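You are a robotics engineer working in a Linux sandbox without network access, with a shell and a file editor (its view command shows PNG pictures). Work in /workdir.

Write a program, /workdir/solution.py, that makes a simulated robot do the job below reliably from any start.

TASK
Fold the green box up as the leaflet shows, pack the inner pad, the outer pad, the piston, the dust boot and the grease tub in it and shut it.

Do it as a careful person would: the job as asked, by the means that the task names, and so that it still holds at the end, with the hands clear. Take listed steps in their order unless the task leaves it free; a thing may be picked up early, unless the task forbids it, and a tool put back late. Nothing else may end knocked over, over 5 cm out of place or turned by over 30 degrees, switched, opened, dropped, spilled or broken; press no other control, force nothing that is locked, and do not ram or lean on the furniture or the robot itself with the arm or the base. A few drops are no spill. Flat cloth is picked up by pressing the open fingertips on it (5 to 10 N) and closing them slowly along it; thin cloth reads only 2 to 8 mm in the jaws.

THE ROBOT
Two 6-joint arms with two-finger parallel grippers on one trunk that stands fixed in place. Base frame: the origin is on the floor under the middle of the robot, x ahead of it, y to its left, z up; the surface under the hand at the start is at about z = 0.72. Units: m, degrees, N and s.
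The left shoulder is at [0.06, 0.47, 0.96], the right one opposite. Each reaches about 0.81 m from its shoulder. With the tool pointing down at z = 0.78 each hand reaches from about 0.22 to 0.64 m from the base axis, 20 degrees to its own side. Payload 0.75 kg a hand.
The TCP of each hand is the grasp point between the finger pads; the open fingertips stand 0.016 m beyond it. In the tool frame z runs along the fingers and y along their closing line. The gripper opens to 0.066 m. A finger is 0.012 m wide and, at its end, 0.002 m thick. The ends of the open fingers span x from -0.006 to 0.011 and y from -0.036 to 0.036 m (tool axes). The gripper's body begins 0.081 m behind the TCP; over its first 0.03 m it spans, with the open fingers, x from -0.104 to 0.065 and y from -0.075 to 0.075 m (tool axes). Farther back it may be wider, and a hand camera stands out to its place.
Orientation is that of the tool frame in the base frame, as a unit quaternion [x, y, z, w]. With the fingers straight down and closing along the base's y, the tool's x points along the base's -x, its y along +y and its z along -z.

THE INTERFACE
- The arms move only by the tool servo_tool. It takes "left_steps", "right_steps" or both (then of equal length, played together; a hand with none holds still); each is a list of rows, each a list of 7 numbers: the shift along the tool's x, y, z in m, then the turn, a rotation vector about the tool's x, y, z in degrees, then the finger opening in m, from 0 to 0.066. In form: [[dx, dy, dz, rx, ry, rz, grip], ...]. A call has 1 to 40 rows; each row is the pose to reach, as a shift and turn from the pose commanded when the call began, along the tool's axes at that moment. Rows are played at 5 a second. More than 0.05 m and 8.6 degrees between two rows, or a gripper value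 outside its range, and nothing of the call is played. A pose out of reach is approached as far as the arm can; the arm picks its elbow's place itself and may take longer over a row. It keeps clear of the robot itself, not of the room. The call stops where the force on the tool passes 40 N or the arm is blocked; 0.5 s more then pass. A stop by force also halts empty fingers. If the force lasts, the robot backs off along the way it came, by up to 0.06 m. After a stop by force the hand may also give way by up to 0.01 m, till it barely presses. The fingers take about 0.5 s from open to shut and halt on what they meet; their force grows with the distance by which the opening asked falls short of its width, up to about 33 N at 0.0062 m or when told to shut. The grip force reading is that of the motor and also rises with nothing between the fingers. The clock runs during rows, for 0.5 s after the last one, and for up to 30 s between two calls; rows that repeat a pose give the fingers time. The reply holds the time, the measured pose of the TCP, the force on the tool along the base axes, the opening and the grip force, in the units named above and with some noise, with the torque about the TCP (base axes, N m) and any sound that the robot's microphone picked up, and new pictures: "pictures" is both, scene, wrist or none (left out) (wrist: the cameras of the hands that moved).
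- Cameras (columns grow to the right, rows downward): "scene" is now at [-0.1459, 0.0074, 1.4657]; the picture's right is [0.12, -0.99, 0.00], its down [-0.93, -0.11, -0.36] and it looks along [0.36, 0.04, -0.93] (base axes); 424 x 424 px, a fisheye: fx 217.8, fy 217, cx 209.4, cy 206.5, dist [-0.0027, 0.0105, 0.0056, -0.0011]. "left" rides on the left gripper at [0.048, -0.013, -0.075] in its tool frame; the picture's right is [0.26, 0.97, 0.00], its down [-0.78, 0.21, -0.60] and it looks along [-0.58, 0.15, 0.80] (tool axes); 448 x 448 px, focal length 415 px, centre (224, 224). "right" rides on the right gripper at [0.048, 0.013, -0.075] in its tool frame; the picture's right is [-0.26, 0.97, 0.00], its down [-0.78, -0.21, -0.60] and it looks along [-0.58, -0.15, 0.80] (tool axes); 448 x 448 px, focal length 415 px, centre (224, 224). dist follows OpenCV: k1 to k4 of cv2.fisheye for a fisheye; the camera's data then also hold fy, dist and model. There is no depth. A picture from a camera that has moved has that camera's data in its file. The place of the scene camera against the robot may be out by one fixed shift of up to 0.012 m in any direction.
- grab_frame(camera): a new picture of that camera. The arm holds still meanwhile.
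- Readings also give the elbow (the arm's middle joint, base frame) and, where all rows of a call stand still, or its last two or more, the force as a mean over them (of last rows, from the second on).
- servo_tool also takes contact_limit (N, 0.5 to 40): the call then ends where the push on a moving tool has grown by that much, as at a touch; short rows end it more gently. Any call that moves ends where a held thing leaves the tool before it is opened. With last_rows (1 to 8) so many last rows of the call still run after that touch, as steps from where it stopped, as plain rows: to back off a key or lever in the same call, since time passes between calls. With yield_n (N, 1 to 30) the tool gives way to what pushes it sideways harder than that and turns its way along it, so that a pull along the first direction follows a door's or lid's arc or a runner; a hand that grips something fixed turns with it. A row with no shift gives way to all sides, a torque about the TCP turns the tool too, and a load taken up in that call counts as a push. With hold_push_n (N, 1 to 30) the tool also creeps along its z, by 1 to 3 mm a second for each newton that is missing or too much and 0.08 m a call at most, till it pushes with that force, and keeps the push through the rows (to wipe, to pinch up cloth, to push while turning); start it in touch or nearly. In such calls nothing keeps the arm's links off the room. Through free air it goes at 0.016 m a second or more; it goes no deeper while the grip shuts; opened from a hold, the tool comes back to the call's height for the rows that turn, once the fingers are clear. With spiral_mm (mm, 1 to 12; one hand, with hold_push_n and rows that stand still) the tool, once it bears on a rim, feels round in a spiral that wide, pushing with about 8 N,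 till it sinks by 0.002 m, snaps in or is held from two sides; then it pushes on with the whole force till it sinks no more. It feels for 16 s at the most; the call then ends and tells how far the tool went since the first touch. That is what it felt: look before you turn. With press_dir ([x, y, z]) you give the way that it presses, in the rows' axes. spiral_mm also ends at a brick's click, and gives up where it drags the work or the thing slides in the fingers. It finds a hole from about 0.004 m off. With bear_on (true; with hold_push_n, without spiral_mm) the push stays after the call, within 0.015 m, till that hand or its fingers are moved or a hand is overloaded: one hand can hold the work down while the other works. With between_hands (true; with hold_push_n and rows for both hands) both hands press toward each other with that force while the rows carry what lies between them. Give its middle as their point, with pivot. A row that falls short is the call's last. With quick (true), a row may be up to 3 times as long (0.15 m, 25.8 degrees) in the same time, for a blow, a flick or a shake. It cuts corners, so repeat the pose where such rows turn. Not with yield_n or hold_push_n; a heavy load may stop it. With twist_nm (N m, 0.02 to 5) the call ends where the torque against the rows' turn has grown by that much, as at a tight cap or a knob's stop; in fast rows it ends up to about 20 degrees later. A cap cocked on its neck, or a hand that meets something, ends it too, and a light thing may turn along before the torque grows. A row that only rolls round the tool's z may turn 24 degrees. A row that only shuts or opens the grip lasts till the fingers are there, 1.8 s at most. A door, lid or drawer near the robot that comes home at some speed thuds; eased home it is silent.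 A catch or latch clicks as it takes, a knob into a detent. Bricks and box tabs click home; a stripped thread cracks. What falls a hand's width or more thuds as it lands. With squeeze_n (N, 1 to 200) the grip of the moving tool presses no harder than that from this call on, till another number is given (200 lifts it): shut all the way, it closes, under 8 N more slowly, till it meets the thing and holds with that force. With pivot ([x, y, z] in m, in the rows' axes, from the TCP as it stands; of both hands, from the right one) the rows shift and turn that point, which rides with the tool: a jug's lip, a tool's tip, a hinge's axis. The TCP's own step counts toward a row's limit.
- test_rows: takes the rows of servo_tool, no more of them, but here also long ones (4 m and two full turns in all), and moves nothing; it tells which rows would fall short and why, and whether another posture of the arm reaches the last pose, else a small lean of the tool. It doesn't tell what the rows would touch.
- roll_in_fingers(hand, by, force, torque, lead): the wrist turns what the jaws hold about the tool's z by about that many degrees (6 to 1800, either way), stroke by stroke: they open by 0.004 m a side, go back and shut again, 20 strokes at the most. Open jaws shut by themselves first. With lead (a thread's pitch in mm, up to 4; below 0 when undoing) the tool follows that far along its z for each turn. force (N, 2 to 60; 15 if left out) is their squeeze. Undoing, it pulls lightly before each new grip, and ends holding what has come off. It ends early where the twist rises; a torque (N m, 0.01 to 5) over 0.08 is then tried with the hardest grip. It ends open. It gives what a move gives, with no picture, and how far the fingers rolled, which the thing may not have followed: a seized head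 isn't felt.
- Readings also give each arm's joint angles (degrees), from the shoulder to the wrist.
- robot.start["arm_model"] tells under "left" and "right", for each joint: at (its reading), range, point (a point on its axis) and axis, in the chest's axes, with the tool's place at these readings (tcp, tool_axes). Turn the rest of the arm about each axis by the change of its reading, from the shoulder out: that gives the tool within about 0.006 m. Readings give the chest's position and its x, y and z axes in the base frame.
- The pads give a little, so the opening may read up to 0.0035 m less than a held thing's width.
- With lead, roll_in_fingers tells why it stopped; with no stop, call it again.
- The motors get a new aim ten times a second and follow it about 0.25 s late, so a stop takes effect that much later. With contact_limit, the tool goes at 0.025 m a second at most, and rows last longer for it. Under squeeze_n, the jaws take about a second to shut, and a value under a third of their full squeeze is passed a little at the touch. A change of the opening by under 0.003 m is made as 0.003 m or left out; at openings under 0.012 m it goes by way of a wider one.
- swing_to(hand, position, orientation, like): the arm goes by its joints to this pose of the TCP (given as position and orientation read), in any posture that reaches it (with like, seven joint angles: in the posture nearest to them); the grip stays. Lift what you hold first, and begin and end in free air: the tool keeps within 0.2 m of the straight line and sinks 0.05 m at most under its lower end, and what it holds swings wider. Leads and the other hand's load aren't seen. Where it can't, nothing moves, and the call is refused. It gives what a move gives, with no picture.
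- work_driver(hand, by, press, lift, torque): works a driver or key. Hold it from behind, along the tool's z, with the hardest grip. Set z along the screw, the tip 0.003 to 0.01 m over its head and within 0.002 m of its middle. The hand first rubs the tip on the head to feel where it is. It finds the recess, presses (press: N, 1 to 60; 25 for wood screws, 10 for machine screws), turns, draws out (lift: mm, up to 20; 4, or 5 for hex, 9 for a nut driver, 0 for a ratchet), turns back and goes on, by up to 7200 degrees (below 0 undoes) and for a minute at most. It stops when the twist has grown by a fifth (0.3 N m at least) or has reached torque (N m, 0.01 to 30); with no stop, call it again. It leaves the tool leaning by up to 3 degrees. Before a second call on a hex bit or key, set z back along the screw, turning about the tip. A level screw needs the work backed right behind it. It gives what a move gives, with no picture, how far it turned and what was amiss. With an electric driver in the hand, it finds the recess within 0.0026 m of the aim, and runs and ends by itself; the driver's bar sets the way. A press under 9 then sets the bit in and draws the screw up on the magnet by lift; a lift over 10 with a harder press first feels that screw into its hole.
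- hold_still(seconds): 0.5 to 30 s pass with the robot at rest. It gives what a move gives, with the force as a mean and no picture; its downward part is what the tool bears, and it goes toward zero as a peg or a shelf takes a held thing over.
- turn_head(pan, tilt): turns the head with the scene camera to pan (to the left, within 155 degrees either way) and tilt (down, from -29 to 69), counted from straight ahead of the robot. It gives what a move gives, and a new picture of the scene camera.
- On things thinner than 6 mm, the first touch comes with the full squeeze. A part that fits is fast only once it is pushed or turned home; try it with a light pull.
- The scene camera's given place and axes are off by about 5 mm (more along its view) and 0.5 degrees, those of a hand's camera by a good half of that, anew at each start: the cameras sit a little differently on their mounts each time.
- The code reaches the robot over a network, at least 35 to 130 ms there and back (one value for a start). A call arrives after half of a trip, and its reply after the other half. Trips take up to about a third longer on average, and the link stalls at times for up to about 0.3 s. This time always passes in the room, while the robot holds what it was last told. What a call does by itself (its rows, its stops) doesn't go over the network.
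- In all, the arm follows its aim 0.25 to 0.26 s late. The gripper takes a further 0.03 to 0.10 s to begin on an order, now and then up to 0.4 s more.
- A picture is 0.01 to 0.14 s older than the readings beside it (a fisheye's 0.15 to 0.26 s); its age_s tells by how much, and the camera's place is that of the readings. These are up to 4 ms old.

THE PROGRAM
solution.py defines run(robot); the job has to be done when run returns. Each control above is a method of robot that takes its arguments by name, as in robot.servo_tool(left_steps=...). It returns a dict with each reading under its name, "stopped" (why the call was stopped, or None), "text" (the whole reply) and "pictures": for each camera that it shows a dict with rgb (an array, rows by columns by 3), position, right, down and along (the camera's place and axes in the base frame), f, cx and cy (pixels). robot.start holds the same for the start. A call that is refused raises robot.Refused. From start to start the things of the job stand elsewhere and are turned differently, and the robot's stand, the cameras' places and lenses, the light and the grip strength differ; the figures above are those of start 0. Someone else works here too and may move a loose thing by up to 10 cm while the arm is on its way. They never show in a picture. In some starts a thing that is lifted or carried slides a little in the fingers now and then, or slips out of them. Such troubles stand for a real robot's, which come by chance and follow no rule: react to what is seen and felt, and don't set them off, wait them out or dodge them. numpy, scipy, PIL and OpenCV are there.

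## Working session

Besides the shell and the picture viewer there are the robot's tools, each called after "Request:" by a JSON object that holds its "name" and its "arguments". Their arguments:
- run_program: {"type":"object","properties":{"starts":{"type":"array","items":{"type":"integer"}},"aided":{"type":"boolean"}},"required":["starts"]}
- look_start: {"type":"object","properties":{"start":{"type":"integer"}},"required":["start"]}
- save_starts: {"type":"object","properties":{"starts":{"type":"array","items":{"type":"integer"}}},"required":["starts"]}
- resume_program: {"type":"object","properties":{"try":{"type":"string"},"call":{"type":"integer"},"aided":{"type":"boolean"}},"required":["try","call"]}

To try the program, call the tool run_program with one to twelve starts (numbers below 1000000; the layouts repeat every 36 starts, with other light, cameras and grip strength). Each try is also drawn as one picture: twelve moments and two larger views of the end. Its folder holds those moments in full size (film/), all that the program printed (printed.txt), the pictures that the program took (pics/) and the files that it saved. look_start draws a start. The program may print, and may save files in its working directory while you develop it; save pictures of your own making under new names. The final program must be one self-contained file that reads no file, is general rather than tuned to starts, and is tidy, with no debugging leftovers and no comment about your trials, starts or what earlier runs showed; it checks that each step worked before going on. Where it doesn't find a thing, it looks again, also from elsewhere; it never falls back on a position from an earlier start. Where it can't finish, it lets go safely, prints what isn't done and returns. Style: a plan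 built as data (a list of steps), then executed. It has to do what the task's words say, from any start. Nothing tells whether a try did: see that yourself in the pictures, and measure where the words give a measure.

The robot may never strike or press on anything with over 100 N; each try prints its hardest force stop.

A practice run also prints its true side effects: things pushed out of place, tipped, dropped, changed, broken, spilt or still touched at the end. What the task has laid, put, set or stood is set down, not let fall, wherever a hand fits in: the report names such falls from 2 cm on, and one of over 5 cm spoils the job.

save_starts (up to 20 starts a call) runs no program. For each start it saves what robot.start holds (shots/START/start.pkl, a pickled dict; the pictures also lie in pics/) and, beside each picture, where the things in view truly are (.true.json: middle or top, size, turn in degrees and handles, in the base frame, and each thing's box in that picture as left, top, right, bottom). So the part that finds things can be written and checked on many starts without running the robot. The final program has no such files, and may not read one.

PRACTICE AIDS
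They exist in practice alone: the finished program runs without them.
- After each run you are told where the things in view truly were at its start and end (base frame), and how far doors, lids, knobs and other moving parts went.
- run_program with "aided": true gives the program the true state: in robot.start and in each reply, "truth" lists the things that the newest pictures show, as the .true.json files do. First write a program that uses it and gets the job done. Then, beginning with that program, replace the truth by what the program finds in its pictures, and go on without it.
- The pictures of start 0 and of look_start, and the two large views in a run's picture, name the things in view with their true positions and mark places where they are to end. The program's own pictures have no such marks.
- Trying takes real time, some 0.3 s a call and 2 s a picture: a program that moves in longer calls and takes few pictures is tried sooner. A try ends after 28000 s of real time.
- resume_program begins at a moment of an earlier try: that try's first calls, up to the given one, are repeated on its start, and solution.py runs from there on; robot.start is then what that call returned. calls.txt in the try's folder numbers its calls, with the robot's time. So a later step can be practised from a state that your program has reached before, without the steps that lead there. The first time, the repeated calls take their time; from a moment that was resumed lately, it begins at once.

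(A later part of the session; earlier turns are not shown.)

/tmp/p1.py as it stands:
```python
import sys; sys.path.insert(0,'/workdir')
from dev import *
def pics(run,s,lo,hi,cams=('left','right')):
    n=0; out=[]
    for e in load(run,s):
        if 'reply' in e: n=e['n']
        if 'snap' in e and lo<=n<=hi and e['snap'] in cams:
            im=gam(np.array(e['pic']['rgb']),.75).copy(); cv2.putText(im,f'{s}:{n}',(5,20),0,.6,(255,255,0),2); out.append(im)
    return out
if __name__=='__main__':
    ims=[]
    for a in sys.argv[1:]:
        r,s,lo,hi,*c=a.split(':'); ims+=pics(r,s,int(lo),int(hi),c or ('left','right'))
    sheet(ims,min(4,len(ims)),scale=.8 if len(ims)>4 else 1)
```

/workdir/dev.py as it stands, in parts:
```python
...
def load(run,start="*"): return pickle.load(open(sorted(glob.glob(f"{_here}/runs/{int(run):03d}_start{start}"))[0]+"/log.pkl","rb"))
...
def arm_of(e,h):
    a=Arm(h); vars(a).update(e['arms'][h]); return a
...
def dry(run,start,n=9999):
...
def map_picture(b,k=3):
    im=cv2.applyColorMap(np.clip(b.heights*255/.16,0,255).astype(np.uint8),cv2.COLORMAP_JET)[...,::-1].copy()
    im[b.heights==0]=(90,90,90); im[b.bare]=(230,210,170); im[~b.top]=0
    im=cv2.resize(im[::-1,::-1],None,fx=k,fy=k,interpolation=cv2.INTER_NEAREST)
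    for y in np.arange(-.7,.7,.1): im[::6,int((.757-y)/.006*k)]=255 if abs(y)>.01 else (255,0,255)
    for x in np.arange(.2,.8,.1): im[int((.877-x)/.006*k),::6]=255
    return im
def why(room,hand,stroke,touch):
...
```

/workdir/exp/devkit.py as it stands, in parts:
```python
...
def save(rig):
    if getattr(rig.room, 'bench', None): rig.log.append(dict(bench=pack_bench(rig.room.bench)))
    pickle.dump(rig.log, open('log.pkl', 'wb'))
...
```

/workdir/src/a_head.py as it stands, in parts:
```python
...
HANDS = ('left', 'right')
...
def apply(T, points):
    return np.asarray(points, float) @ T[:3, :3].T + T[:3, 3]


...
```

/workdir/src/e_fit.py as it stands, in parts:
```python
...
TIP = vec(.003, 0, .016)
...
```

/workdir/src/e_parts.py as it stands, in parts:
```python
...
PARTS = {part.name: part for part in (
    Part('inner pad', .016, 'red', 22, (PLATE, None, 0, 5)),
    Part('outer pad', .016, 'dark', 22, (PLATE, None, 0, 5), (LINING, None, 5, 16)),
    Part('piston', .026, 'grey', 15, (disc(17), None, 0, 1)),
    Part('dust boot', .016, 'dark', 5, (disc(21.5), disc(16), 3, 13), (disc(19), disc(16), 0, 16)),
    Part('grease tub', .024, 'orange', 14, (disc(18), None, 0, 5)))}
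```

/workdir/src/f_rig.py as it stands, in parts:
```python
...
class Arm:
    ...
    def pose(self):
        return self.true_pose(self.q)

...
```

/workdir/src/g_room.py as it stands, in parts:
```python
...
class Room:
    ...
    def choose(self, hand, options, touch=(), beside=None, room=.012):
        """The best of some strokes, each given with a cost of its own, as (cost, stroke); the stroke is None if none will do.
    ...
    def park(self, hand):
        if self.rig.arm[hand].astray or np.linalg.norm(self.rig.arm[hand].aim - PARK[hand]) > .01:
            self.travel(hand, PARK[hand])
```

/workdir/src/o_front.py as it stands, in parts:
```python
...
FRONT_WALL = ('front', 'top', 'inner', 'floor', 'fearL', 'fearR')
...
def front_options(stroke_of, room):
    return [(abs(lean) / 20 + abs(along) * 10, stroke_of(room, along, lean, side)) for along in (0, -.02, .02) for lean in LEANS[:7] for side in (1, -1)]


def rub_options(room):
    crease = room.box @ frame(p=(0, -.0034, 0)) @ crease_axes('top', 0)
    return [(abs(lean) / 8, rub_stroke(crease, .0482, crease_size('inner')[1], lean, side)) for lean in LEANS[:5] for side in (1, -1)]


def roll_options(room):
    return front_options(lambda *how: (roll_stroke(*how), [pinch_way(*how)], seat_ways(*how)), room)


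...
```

```bash
cd /workdir && sed -n '/^class Rig/,/^def calibrate/p' src/f_rig.py | head -190; sed -n '/== 16/,/== 17/p' runs/072_start11/out.txt | grep -E "roll|stopped|pinch" | cut -c1-150;  sed -n '/== 16/,/== 17/p' runs/072_start12/out.txt | grep -E "roll|stopped|pinch" | cut -c1-150
```

```text
class Rig:
    """Moves the tools along true paths, and takes pictures."""

    def __init__(self, robot):
        self.robot = robot
        self.arm = {h: Arm(h) for h in HANDS}
        self.scene_error, self.carrying, self.clicks = np.eye(4), False, 0
        self.log = []
        self.take(robot.start)
        for arm in self.arm.values():
            arm.command, arm.goal, arm.grip = arm.read, arm.q, arm.width

    def take(self, reply):
        self.reply = reply
        self.clicks += str(reply.get('heard')).count('click')
        for h, arm in self.arm.items():
            q = np.delete(reply[h + '_joint angles'], 2)
            arm.read = frame(Rotation.from_quat(reply[h + '_orientation']).as_matrix(), reply[h + '_position'])
            J = jacobian(h, q)[:3]
            miss = arm.read[:3, 3] - links(h, q)[0][:3, 3]
            arm.q = q + np.degrees(J.T @ np.linalg.solve(J @ J.T + .05 * np.eye(3), miss))
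            arm.width, arm.force = reply[h + '_gripper_width'], np.array(reply[h + '_contact_force'])
        self.log.append(dict(reply={k: v for k, v in reply.items() if k != 'pictures'}, n=self.robot.n, state=dump_state(self), scene_error=self.scene_error, clicks=self.clicks, arms={h: pickle.loads(pickle.dumps(vars(a))) for h, a in self.arm.items()}))  # DEV

    def swing(self, hand, T, like=None):
        arm = self.arm[hand]
        q = joints_for(hand, T, like)
        self.take(self.robot.swing_to(hand=hand, position=T[:3, 3].tolist(), orientation=Rotation.from_matrix(T[:3, :3]).as_quat().tolist(),
                                      like=np.insert(q, 2, 0).tolist()))
        arm.way, arm.command, arm.goal, arm.astray = np.zeros(6), T, q, False

    def send(self, tracks, **options):
        """Plays commanded poses with openings, a list for each hand. Card that gives way between the fingers does not end it."""
        length = max(map(len, tracks.values()))
        tracks = {h: track + track[-1:] * (length - len(track)) for h, track in tracks.items()}
        done, slips = 0, 0
        while done < length:
            count = min(40, length - done)
            for h, track in tracks.items():
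                for k in range(1, count):
                    if np.linalg.norm(rotvec(self.arm[h].command[:3, :3].T @ track[done + k][0][:3, :3])) > np.radians(100):
                        count = min(count, k)
            steps = {}
            for h, track in tracks.items():
                moves = [(inv(self.arm[h].command) @ T, grip) for T, grip in track[done:done + count]]
                steps[h + '_steps'] = [[*D[:3, 3].tolist(), *np.degrees(rotvec(D[:3, :3])).tolist(), float(grip)] for D, grip in moves]
                self.arm[h].command, self.arm[h].grip = track[done + count - 1]
            self.take(self.robot.servo_tool(**steps, **options))
            stopped = self.reply['stopped']
            if stopped or any('out of reach' in key for key in self.reply): print('stopped:', stopped, [v for k, v in self.reply.items() if 'out of reach' in k])  # DEV
            if stopped and 'left the tool' in stopped and not self.carrying and slips < 4:
                row = done + max(0, int(re.search(r'\d+', stopped)[0]) - 2)
                rest = {h: tracks[h][row:] if h in tracks else [(arm.command, arm.grip)] for h, arm in self.arm.items()}
                for h, arm in self.arm.items():
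                    arm.command = arm.resting()
                    rest[h] = between(arm.command, *rest[h][0]) + rest[h][1:]
                length = max(map(len, rest.values()))
                tracks, done, slips = {h: track + track[-1:] * (length - len(track)) for h, track in rest.items()}, 0, slips + 1
            elif stopped or any('out of reach' in key for key in self.reply):
                self.recover(tracks, stopped)
                return False
            else:
                done += count
        return True

    def recover(self, moved, stopped):
        """After a call that fell short. A stop also takes the push off a hand that only held the work down, so that is put on again."""
        for h in moved:
            arm = self.arm[h]
            arm.command, arm.goal, arm.way, arm.astray, arm.bearing = arm.resting(), arm.q, np.zeros(6), True, False
        for h in set(HANDS) - set(moved) if stopped else ():
            arm = self.arm[h]
            before, arm.command, arm.astray = arm.command, arm.resting(), True
            if arm.bearing:
                self.send({h: between(arm.command, before, arm.grip) + [(before, arm.grip)]})

    def track(self, hand, joints, grip=None, force=None, after=()):
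        """The commands that take the joints through these readings, after some that are still to be sent."""
        arm = self.arm[hand]
        grips = np.broadcast_to(arm.grip if grip is None else grip, len(joints))
        forces = np.broadcast_to(np.zeros(3) if force is None else force, (len(joints), 3))
        rows, last, held = [], after[-1][0] if after else arm.command, arm.goal.copy()
        for q, grip, force in zip(joints, grips, forces):
            moved = np.abs(q - held) > .12
            arm.way, held = np.where(moved, np.sign(q - held), arm.way), np.where(moved, q, held)
            T = links(hand, q + arm.ahead(q) + arm.push(q, force))[0]
            rows += between(last, T, grip)
            last = T
        arm.goal, arm.bearing = joints[-1], forces[-1].any()
        return rows

    def line(self, hand, poses, step=.025):
        """Joint readings along straight lines through these true poses."""
        arm = self.arm[hand]
        A, joints = arm.aim, [arm.goal]
        for B in poses:
            n = int(max(np.linalg.norm(B[:3, 3] - A[:3, 3]) / step, np.degrees(np.linalg.norm(rotvec(A[:3, :3].T @ B[:3, :3]))) / min(6.5, step * 500))) + 1
            for k in range(1, n + 1):
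                joints.append(arm.joints(blend(A, B, k / n), joints[-1]))
                if slack(joints[-1]) < -1:
                    raise Trouble(f'the {hand} hand cannot reach {B[:3, 3].round(3)}')
            A = B
        return joints[1:]

    def sweep(self, hand, q):
        """Joint readings along a straight line in the joints."""
        start = self.arm[hand].goal
        poses = [links(hand, start + (q - start) * s)[0] for s in np.linspace(0, 1, 13)]
        cost = max(max(np.linalg.norm(B[:3, 3] - A[:3, 3]) / .04, np.degrees(np.linalg.norm(rotvec(A[:3, :3].T @ B[:3, :3]))) / 7.5)
                   for A, B in zip(poses, poses[1:]))
        n = int(12 * cost) + 1
        return [start + (q - start) * k / n for k in range(1, n + 1)]

    def move(self, hand, poses, step=.025, grip=None, force=None, **options):
        poses = poses if isinstance(poses, list) else [poses]
        return self.send({hand: self.track(hand, self.line(hand, poses, step), grip, force)}, **options)

    def follow(self, hand, stroke, **options):
        """Goes through the points of a stroke; the opening changes in steps that the fingers can make."""
        arm, rows = self.arm[hand], []
        before = given = arm.grip
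        for way in stroke:
            joints, grips = self.line(hand, [way.pose], way.step), []
            for grip in np.linspace(before, way.grip, len(joints) + 1)[1:]:
                if abs(grip - given) >= .003 or grip == way.grip in (0, WIDE):
                    given = grip
                grips.append(given)
            rows += self.track(hand, joints, grips, way.force, rows)
            rows += rows[-1:] * way.wait
            before = way.grip
        return self.send({hand: rows}, **options)

    def wait(self, seconds):
        self.take(self.robot.hold_still(seconds=seconds))

    def press_home(self, hand, force, seconds, most=20.):
        """Stays at the goal for a while, pushing along a force as hard as it takes for the fingertips to be there."""
        arm, way = self.arm[hand], unit(force)
        for _ in range(int(seconds / 1.5)):
            miss = np.dot(apply(arm.aim, TIP) - apply(arm.pose, TIP), way)
            force = way * np.clip(np.dot(force, way) + 700 * miss, 0, most)
            if not self.send({hand: self.track(hand, [arm.goal], force=force) * 5}):
                return False
        return True

    def settle(self, hand, within=.0012, tries=3):
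        """In free air: brings the joints to their goal, and learns their friction on the way."""
        arm = self.arm[hand]
        for _ in range(tries):
            miss = arm.goal - arm.q
            if np.linalg.norm(apply(arm.aim, TIP) - apply(arm.pose, TIP)) < within:
                break
            for j in np.flatnonzero(np.abs(miss) > .1):
                if arm.way[j]:
                    arm.lead[int(arm.way[j] > 0), j] += .5 * miss[j]
                arm.way[j] = np.sign(miss[j])
            self.send({hand: self.track(hand, [arm.goal])})

    def look(self, camera):
        """A new picture, with the camera where it truly is."""
        reply = self.robot.grab_frame(camera=camera)
        view = View(reply['pictures'][camera])
        if camera == 'scene':
            view.pose = view.pose @ self.scene_error
        else:
            arm = self.arm[camera]
            view.hand, view.q = camera, arm.q
            view.pose = arm.pose @ arm.mount
            view.hidden = finger_mask(view, arm.mount, arm.width)
        self.log.append(dict(snap=camera, pic=reply['pictures'][camera], truth=reply.get('truth'), pose=view.pose, hidden=np.packbits(view.hidden > 0), q=getattr(view, 'q', None)))  # DEV
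        return view


def tool_pose(tip, z, y, finger=0, width=0.):
    """The tool's pose with a fingertip (the one at +y or -y; 0 for the middle) at tip, its z as given and its y as near to y as may be."""
    z = unit(z)
    y = unit(np.asarray(y, float) - z * np.dot(y, z))
    R = np.array([np.cross(y, z), y, z]).T
    return frame(R, tip - R @ (TIP + EY * finger * width / 2))


PARK = {h: tool_pose((.33, .47 * SIDE[h], 1.03), -EZ, EY) for h in HANDS}
DRAWN_IN = {h: tool_pose((.27, .3 * SIDE[h], .92), -EZ, EY) for h in HANDS}


def calibrate(rig, views, scene, pose):
== 16 fold the front wall up and roll the inner wall over | call 311 t 649
stopped: stopped in row 34 (right hand): the held thing left the tool; the commanded pose is now the measured one []
stopped: stopped in row 7 (right hand): the force on the tool passed its limit at 40 N (the readings are from after the stop); the commanded pose is n
335 roll       tip -21 -66 23.6 miss 0.0 0.0 0.0 F 0 0 1 w 31.9 g 7 | fearL 92.6 front 90.6 inner 47.8 sideL 90.4 top 97.0 | 323 56 721 y-1 t0
fold the front wall up and roll the inner wall over: the inner wall has sprung back
== 16 fold the front wall up and roll the inner wall over | call 346 t 730
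stopped: stopped in row 32 (right hand): the force on the tool passed its limit at 40 N (the readings are from after the stop); the commanded pose is 
371 roll       tip -22 -65 22.5 miss 0.1 -0.0 0.5 F -6 -10 1 w 33.8 g 2 | bearL 87.5 fearL 89.9 fearR 89.6 front 90.0 inner 49.0 | 319 54 721 y-1 t0
fold the front wall up and roll the inner wall over: the inner wall has sprung back
== 16 fold the front wall up and roll the inner wall over | call 382 t 811
stopped: stopped in row 31 (right hand): the held thing left the tool; the commanded pose is now the measured one []
390 roll       tip -23 -64 12.5 miss -3.2 2.2 2.4 F -6 -14 12 w 33.4 g 5 | fearL 91.2 fearR 91.5 front 90.6 inner 55.4 top 97.6 | 320 53 721 y-1 t0
392 pinch      tip -19 -73 15.2 miss 0.7 1.1 8.8 F -4 -9 3 w 11.4 g 32 | back 0.6 fearL 90.0 fearR 90.0 inner 110.5 top 69.6 | 323 54 722 y-1 t0
== 16 fold the front wall up and roll the inner wall over | call 356 t 745
stopped: stopped in row 39 (right hand): the force on the tool passed its limit at 40 N (the readings are from after the stop); the commanded pose is 
381 roll       tip -21 -66 23.4 miss 0.1 -0.4 -0.0 F 9 18 -1 w 31.2 g 6 | fearL 92.5 fearR 90.8 front 90.6 inner 49.4 sideL 91.6 top 97.9 | 321 56 721
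fold the front wall up and roll the inner wall over: the inner wall has sprung back
== 16 fold the front wall up and roll the inner wall over | call 392 t 826
399 roll       tip -21 -63 14.9 miss -1.1 2.7 4.8 F -5 -14 12 w 34.6 g 4 | fearL 90.1 fearR 90.0 inner 52.6 top 98.4 | 322 54 721 y0 t0
401 pinch      tip -20 -74 14.5 miss 0.5 0.5 8.1 F 0 -2 1 w 11.2 g 31 | back 0.9 inner 111.2 top 68.8 | 324 54 722 y0 t1
```

```bash
cd /workdir && grep -E "^stage|^dust|^inner pad|^put" runs/072_start2/out.txt | cut -c1-150; sed -n '/== 16/,$p' runs/072_start2/out.txt | head -8 | cut -c1-170; cat > /tmp/g2.py <<'E'
import sys; sys.path.insert(0,'/workdir')
from dev import *
rig,room=dry(72,2,385)
print(room.box[:2,3],room.angles,{n:p[:2,3].round(3) for n,p in room.parts.items()})
for h in HANDS: room.park(h)
import collections
for name,opts in (('roll',roll_options(room)),('scoop',front_options(scoop_stroke,room)),('rub',rub_options(room))):
    print(name, room.choose('right',opts,FRONT_WALL)[0])
    for c,s in sorted(opts,key=lambda o:o[0])[:8:2]:
        s=sum(s,[]) if isinstance(s,tuple) else s
        print('   %.2f'%c,why(room,'right',s,FRONT_WALL))
im=map_picture(room.bench,4)
for n,p in room.parts.items(): cv2.circle(im,(int((.757-p[1,3])/.006*4),int((.877-p[0,3])/.006*4)),12,(255,0,0),2)
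cv2.imwrite('v/a.png',im[...,::-1])
E
python3 /tmp/g2.py
```

```text
stage side [0.36 0.11] cost 4.5
stage ears [0.417 0.06 ] cost 4.5
stage front [0.334 0.074] cost 5.3
stage wings [ 0.411 -0.081] cost 7.0
stage lid [0.354 0.004] cost 4.9
inner pad right cost 4.31 z [ 0.1   0.14 -0.98] [ 0.486 -0.072] -> [ 0.616 -0.284] -45
put inner pad 0.94 (array([-1. ,  2.4]), -1)
dust boot right cost 1.09 z [ 0.  0. -1.] [ 0.521 -0.15 ] -> [ 0.544 -0.212] 90
put dust boot 0.98 (array([-0.4, -0.4]), -90)
put grease tub 0.93 (array([0. , 0.4]), -60)
== 16 fold the front wall up and roll the inner wall over | call 365 t 778
pair cost 2.34 left [-0.   -0.66 -0.75]
head 0.73 182 181 0.94 4
370  fit 105 0.80 moved 0 -4 0.3 err 8 -3 -0.1 front 0(0) | 
fold the front wall up and roll the inner wall over: the right hand cannot get at the inner wall
head 0.87 238 238 0.97 2
377  fit 197 0.82 moved 3 -0 -0.3 err 11 -2 -0.4 sideL 92(92) fearL 90(83)? sideR 90(90) fearR 93(-99) | 
== 16 fold the front wall up and roll the inner wall over | call 377 t 805
[0.337 0.071] {'sideR': np.float64(90.25453758653568), 'bearR': np.float64(84.75340919504417), 'fearR': np.float64(92.626856969624), 'sideL': np.float64(91.74454581027265), 'bearL': np.float64(84.10741796720893), 'fearL': np.float64(85.58737429009905), 'front': np.float64(0.24167612776032094), 'top': np.float64(-1.6463737001068832), 'inner': np.float64(1.8867118336533952)} {'outer pad': array([0.615, 0.068]), 'piston': array([ 0.599, -0.083]), 'inner pad': array([ 0.615, -0.282]), 'dust boot': array([ 0.544, -0.212]), 'grease tub': array([0.412, 0.508])}
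roll 1.9759181434130015
   0.00 slack 2@13 [62. 68. 37. -6. 87. 66.] 
   0.20 slack 6@13 [64. 64. 44. -6. 84. 68.] 
   0.20 slack -3@13 [61. 73. 26. -6. 92. 64.] 
   0.40 slack 7@8 [ 55.  37. 101.  55.  16.  10.] 
scoop 0.009695489058608403
   0.00 slack 18@4 [ 43.  36. 113.  80.  27. -27.] 
   0.20 slack 16@4 [ 46.  35. 117.  86.  25. -32.] 
   0.20 slack 19@4 [ 41.  38. 110.  75.  28. -23.] 
   0.40 slack 8@7 [ 50.  27. 114.  73.  17. -12.] 
rub inf
   0.00 slack 20@12 [59. 50. 67. -6. 73. 64.] 
   1.00 slack 23@12 [ 62.  47.  73. -13.  67.  70.] 
   1.00 slack 16@12 [56. 54. 60.  1. 80. 60.] 
   2.00 slack 24@2 [ 60.  39. 100. -22.  33.  81.] 
```

View /workdir/v/a.png

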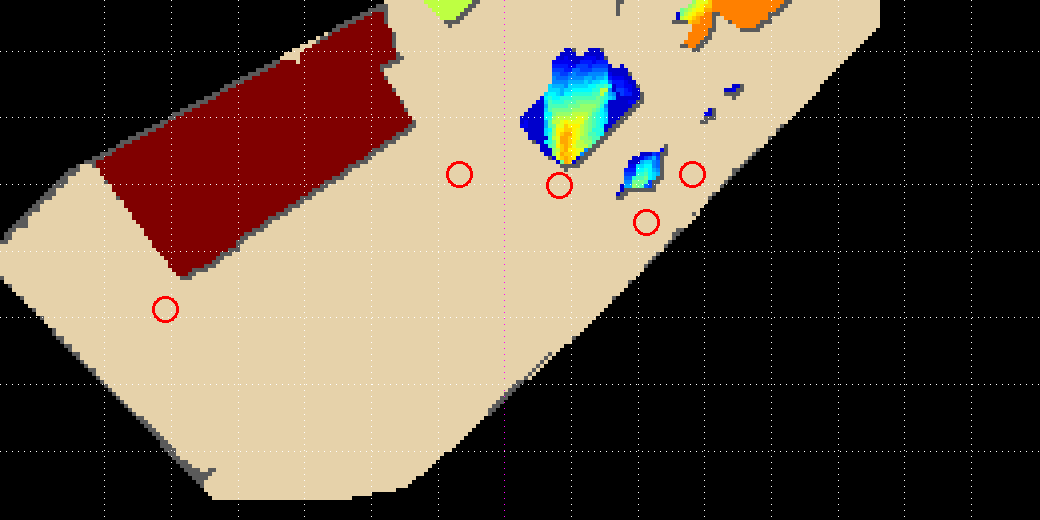

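```bash
cd /workdir && for s in 1 6; do grep -B3 -A2 "force on the tool" runs/072_start$s/out.txt | cut -c1-140; done; sed -n '/== 25/,$p' runs/072_start12/out.txt | cut -c1-175; cat > /tmp/g3.py <<'E'
import sys; sys.path.insert(0,'/workdir')
from dev import *
for run in (70,72):
  for d in sorted(glob.glob(f'runs/0{run}_start*')):
    s=d.split('start')[1]; last={}; n=0
    for e in load(run,s):
        if 'reply' in e: n=e['n']
        for t in (e.get('truth') or (e.get('reply') or {}).get('truth') or []):
            if t['name'].startswith('green') or t['name'] in PARTS or 'centre' not in t: continue
            k=t['name']; c=np.array(t['centre']); L=last.setdefault(k,[])
            if L and min(np.linalg.norm(c-x[0]) for x in L)<.003:
                for x in L:
                    if np.linalg.norm(c-x[0])<.003: x[1]=n
            else:
                if L and min(np.linalg.norm(c-x[0]) for x in L)<.04: print(run,s,k,[(x[0].round(3),x[1]) for x in L],'->',c,n)
                L.append([c,n])
E
python3 /tmp/g3.py
```

```text
== 7 clear the grease tub out of the way | call 112 t 200
== 8 fold the right side up | call 113 t 201
head 0.58 133 134 0.91 3
stopped: stopped in row 10 (left hand): the force on the tool passed its limit at 40 N (the readings are from after the stop); the commanded
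slide {'left': [0.0, 0.0], 'right': [0.0, 0.0]}
125  fit 189 0.89 moved 3 0 0.3 err 1 -1 -1.0  | 
--
184  fit 118 0.91 moved 0 -2 0.0 err 0 -6 -0.9 sideL -1(0) | 
sideL left [ 0.05  0.   -1.  ] cost 0.02 slack 21 gap 18 q [ 57.  29. 100.  -3.  51. -28.]
187 work       tip -116 49 15.8 miss -4.4 -1.0 -1.2 F -22 11 23 w 53.9 g 11 | sideL 35.5 sideR 92.3 wingL 0.6 | 419 66 721 y2 t0
stopped: stopped in row 1 (left hand): the force on the tool passed its limit at 40 N (the readings are from after the stop); the commanded 
192  fit 111 0.86 moved 1 1 0.1 err 0 -5 -0.8 sideL 11(12) | 
sideL left [ 0.09  0.   -1.  ] cost 0.02 slack 29 gap 15 q [ 58.  30. 102.  -6.  48. -25.]
--
369  fit 156 0.75 moved 1 3 0.3 err 2 -1 -1.1 front 90(90) | 
== 17 fold the left lid wing up | call 373 t 766
head 0.56 99 101 0.83 12
stopped: stopped in row 22 (left hand): the force on the tool passed its limit at 40 N (the readings are from after the stop); the commanded
slide {'left': [0.0, 0.0], 'right': [0.0, 0.0]}
384  fit 141 0.93 moved -8 11 -0.5 err -2 -3 -1.1  | 
197  fit 140 0.93 moved -5 3 3.2 err 2 -1 0.4 sideR 89(89) fearR -27(-28) bearR -28(-28) | 
== 9 fold the left side up | call 201 t 367
head 0.72 183 183 0.91 3
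stopped: stopped in row 10 (left hand): the force on the tool passed its limit at 40 N (the readings are from after the stop); the commanded
slide {'left': [0.0, 0.0], 'right': [0.0, 0.0]}
212  fit 146 0.94 moved -1 -3 -0.1 err -0 -2 0.3  | 
== 25 shut the lid | call 717 t 1520
719  fit 210 0.82 moved 0 0 -0.8 err 5 3 0.5 back -1(0) | sideL 78(91)
pair cost 1.98 right [ 0.01  0.71 -0.71]
head 0.68 207 207 0.96 16
lid left [-0.1  -0.76 -0.64] cost 0.63 slack 16 gap 17 q [  -2.   28.  129.   68.   58. -150.]
726 hook_stroke tip -3 310 76.4 miss -2.7 1.7 -2.1 F 3 -2 4 w 0.0 g 26 | flap 61.3 | 338 -10 721 y-1 t0
728  fit 175 0.86 moved -0 2 0.8 err 4 5 1.0 back 20(-99) | bearR 91(88)
lid left [-0.   -0.77 -0.64] cost 0.11 slack 23 gap 16 q [ -1.  28. 134.  78.  53.  21.]
733 swing_stroke tip -0 39 83.0 miss -0.3 -0.9 3.0 F -6 11 7 w 0.0 g 26 | back 90.5 bearL 90.0 bearR 90.0 flap 60.5 lid 51.1 | 338 -9 721 y-1 t0
736 lower      tip 0 27 73.8 miss 0.2 1.4 -0.1 F -7 12 6 w 0.0 g 25 | lid 63.9 | 338 -14 721 y-1 t0
738  fit 63 0.91 moved -4 -1 -0.4 err -0 8 0.8 back 103(90)? | flap 52(60) lid 49(64)
740  fit 154 0.71 moved 2 -1 -0.0 err 2 8 0.8 back 92(90) | 
742 lower      tip 1 28 73.0 miss 0.7 2.1 -0.1 F -5 10 5 w 0.0 g 26 | lid 65.1 | 338 -14 721 y-1 t0
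flap right [ 0.    0.36 -0.93] cost 0.05 slack 20 gap 34 q [ 43.  20. 112.  25.  38. 116.]
748 steer      tip 1 -70 53.2 miss 1.3 -5.3 -2.1 F -13 -24 8 w 0.0 g 26 | bearL 92.2 bearR 92.2 fearL 90.8 flap 99.1 front 90.6 inner 99.2 lid 64.3 | 339 -14 721 y-1 t0
750 lower      tip 2 24 66.7 miss 1.5 5.0 -3.2 F -6 15 9 w 0.0 g 26 | bearL 89.9 bearR 89.9 fearL 89.6 flap 116.4 front 89.5 lid 74.1 | 340 -14 721 y-1 t0
751 lean       tip 1 -62 57.0 miss 1.2 2.3 2.6 F 9 7 -9 w 0.0 g 25 | flap 121.1 | 340 -14 721 y-1 t0
753 lower      tip 2 21 64.3 miss 2.3 3.7 0.1 F -2 11 16 w 0.0 g 25 | flap 127.2 lid 77.1 | 340 -15 721 y-1 t0
754 away       tip 2 -114 111.6 miss 1.8 0.2 4.2 F 8 7 -8 w 0.0 g 26 | back 89.3 flap 92.0 lid 87.3 wingR 95.2 | 340 -16 721 y-1 t0
755 home       tip -1 9 114.3 miss -1.0 -1.3 0.8 F -0 -1 -9 w 0.0 g 26 | back 87.3 flap 87.8 lid 91.7 | 341 -19 721 y-1 t0
758  fit 76 0.79 moved 4 -7 0.6 err 4 5 0.9 back 87(87) | flap 60(88) lid 58(92)
pair cost 0.08 right [-0.    0.71 -0.71]
head 0.45 102 106 0.62 4
lid left [ 0.   -0.47 -0.88] cost 0.04 slack 24 gap 52 q [ 43.  15. 107.  34.  42. -68.]
765 swing_stroke tip -2 44 78.1 miss -2.4 -0.1 -1.6 F -8 11 3 w 0.0 g 26 | bearR 89.4 fearL 90.8 front 90.5 wingR 94.7 | 341 -18 721 y-1 t0
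768 lower      tip -1 27 72.9 miss -1.1 0.8 -0.9 F -8 11 3 w 0.0 g 26 | fearL 89.6 front 89.5 | 341 -18 721 y-1 t0
770  fit 131 0.92 moved -5 4 -0.2 err -1 8 0.7 back 92(87) | front 84(90) lid 87(91)
shut the lid: the lid does not stand as it should
head 0.61 90 90 0.74 5
776  fit 113 0.94 moved 5 -4 -0.1 err 3 4 0.4  | 
== 25 shut the lid | call 776 t 1678
778  fit 106 0.97 moved -1 -0 0.1 err 2 3 0.5 back 89(87) | 
782 END        | 
72 21 coolant outlet [(array([ 0.535, -0.205,  0.749]), 382)] -> [ 0.54  -0.215  0.749] 540
72 8 rusty thermostat [(array([ 0.498, -0.443,  0.745]), 660)] -> [ 0.514 -0.438  0.745] 661
```

```bash
cd /workdir && grep -E "^(== 2[0-4]|6[4-6][0-9] |look|put|dust|piston|grease|outer|inner pad)" runs/072_start8/out.txt | sed -n '/== 2[12]/,/== 24/p' | head -24 | cut -c1-150; cat > /tmp/g2.py <<'E'
import sys; sys.path.insert(0,'/workdir')
from dev import *
rig,room=dry(72,8,658)
im=map_picture(room.bench,6)
def px(p): return (int((.757-p[1])/.006*6),int((.877-p[0])/.006*6))
for n,p in room.parts.items(): cv2.circle(im,px(p[:3,3]),18,(255,0,0),2)
cv2.circle(im,px((.498+.005,-.443)),25,(255,255,255),1);cv2.circle(im,px((.368+.005,-.443)),25,(255,255,255),1)
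cv2.imwrite('v/b.png',im[150:750,800:1500,::-1])
for e in load(72,8):
    if 'reply' in e and 657<=e['n']<=664:
        a=arm_of(e,'right'); print(e['n'],apply(a.pose,TIP).round(3),a.pose[:3,0].round(2),a.pose[:3,2].round(2),round(a.width,3))
E
python3 /tmp/g2.py; python3 /tmp/p1.py 72:8:655:675; python3 -c "
from PIL import Image
a=Image.open('/workdir/v/a.png'); b=Image.open('/workdir/v/b.png'); W=Image.new('RGB',(a.width+b.width,max(a.height,b.height))); W.paste(a,(0,0)); W.paste(b,(a.width,0)); W.save('/workdir/v/a.png')"
```

```text
== 21 pack the outer pad | call 608 t 1233
outer pad right cost 6.84 z [-0.12 -0.12 -0.98] [ 0.519 -0.37 ] -> [0.31  0.033] 0
outer pad right cost 0.05 z [ 0.  0. -1.] [ 0.519 -0.37 ] -> [ 0.52  -0.368] 45
look outer pad 0.93 [1.  1.4]
put outer pad 0.91 (array([0.8, 1.6]), 0)
== 22 pack the piston | call 630 t 1267
piston right cost 0.89 z [-0.17 -0.04 -0.98] [ 0.327 -0.382] -> [ 0.411 -0.004] 180
look piston 0.99 [-1.  1.]
641 grip       tip -14 -369 9.2 miss 1.4 1.1 -0.7 F -6 -2 4 w 33.3 g 13 |  | 340 -7 721 y0 t0
642 up         tip -11 -369 58.8 miss 3.9 1.3 3.9 F -1 0 -9 w 33.3 g 12 |  | 340 -7 721 y0 t0
647 down       tip 68 6 12.4 miss -1.9 -2.3 -0.5 F -11 -16 11 w 33.3 g 13 |  | 340 -7 721 y0 t0
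put piston 1.0 (array([-2.4, -2.6]), -180)
== 23 pack the dust boot | call 652 t 1309
dust boot right cost 3.25 z [ 0.  0. -1.] [ 0.438 -0.463] -> [ 0.382 -0.046] -30
look dust boot 0.91 [1. 1.]
663 grip       tip 102 -450 3.7 miss 2.0 0.6 0.7 F -9 -1 4 w 37.4 g 4 |  | 340 -7 721 y0 t0
664 up         tip 102 -449 53.2 miss 2.4 0.9 5.2 F 0 -0 -9 w 37.4 g 4 |  | 340 -7 721 y0 t0
669 down       tip 38 -36 4.6 miss -2.9 -2.2 -1.4 F -7 -8 11 w 37.7 g 5 |  | 340 -7 721 y0 t0
put dust boot 0.86 (array([-2. , -1.6]), 30)
== 24 pack the grease tub | call 674 t 1363
657 [ 0.44  -0.462  0.752] [-0.5   0.87  0.  ] [-0.  0. -1.] 0.061
658 [ 0.445 -0.463  0.759] [-0.5   0.87 -0.01] [ 0.02  0.   -1.  ] 0.061
659 [ 0.441 -0.463  0.753] [-0.5   0.87 -0.  ] [ 0.  0. -1.] 0.061
660 [ 0.44  -0.463  0.756] [-0.5   0.87 -0.  ] [ 0.01 -0.   -1.  ] 0.061
661 [ 0.436 -0.462  0.724] [-0.5   0.87  0.  ] [-0.01 -0.   -1.  ] 0.061
662 [ 0.439 -0.462  0.724] [-0.5   0.87 -0.  ] [-0. -0. -1.] 0.061
663 [ 0.441 -0.461  0.724] [-0.5   0.87  0.  ] [ 0.  0. -1.] 0.037
664 [ 0.441 -0.461  0.773] [-0.5   0.87 -0.01] [ 0.01  0.   -1.  ] 0.037
```

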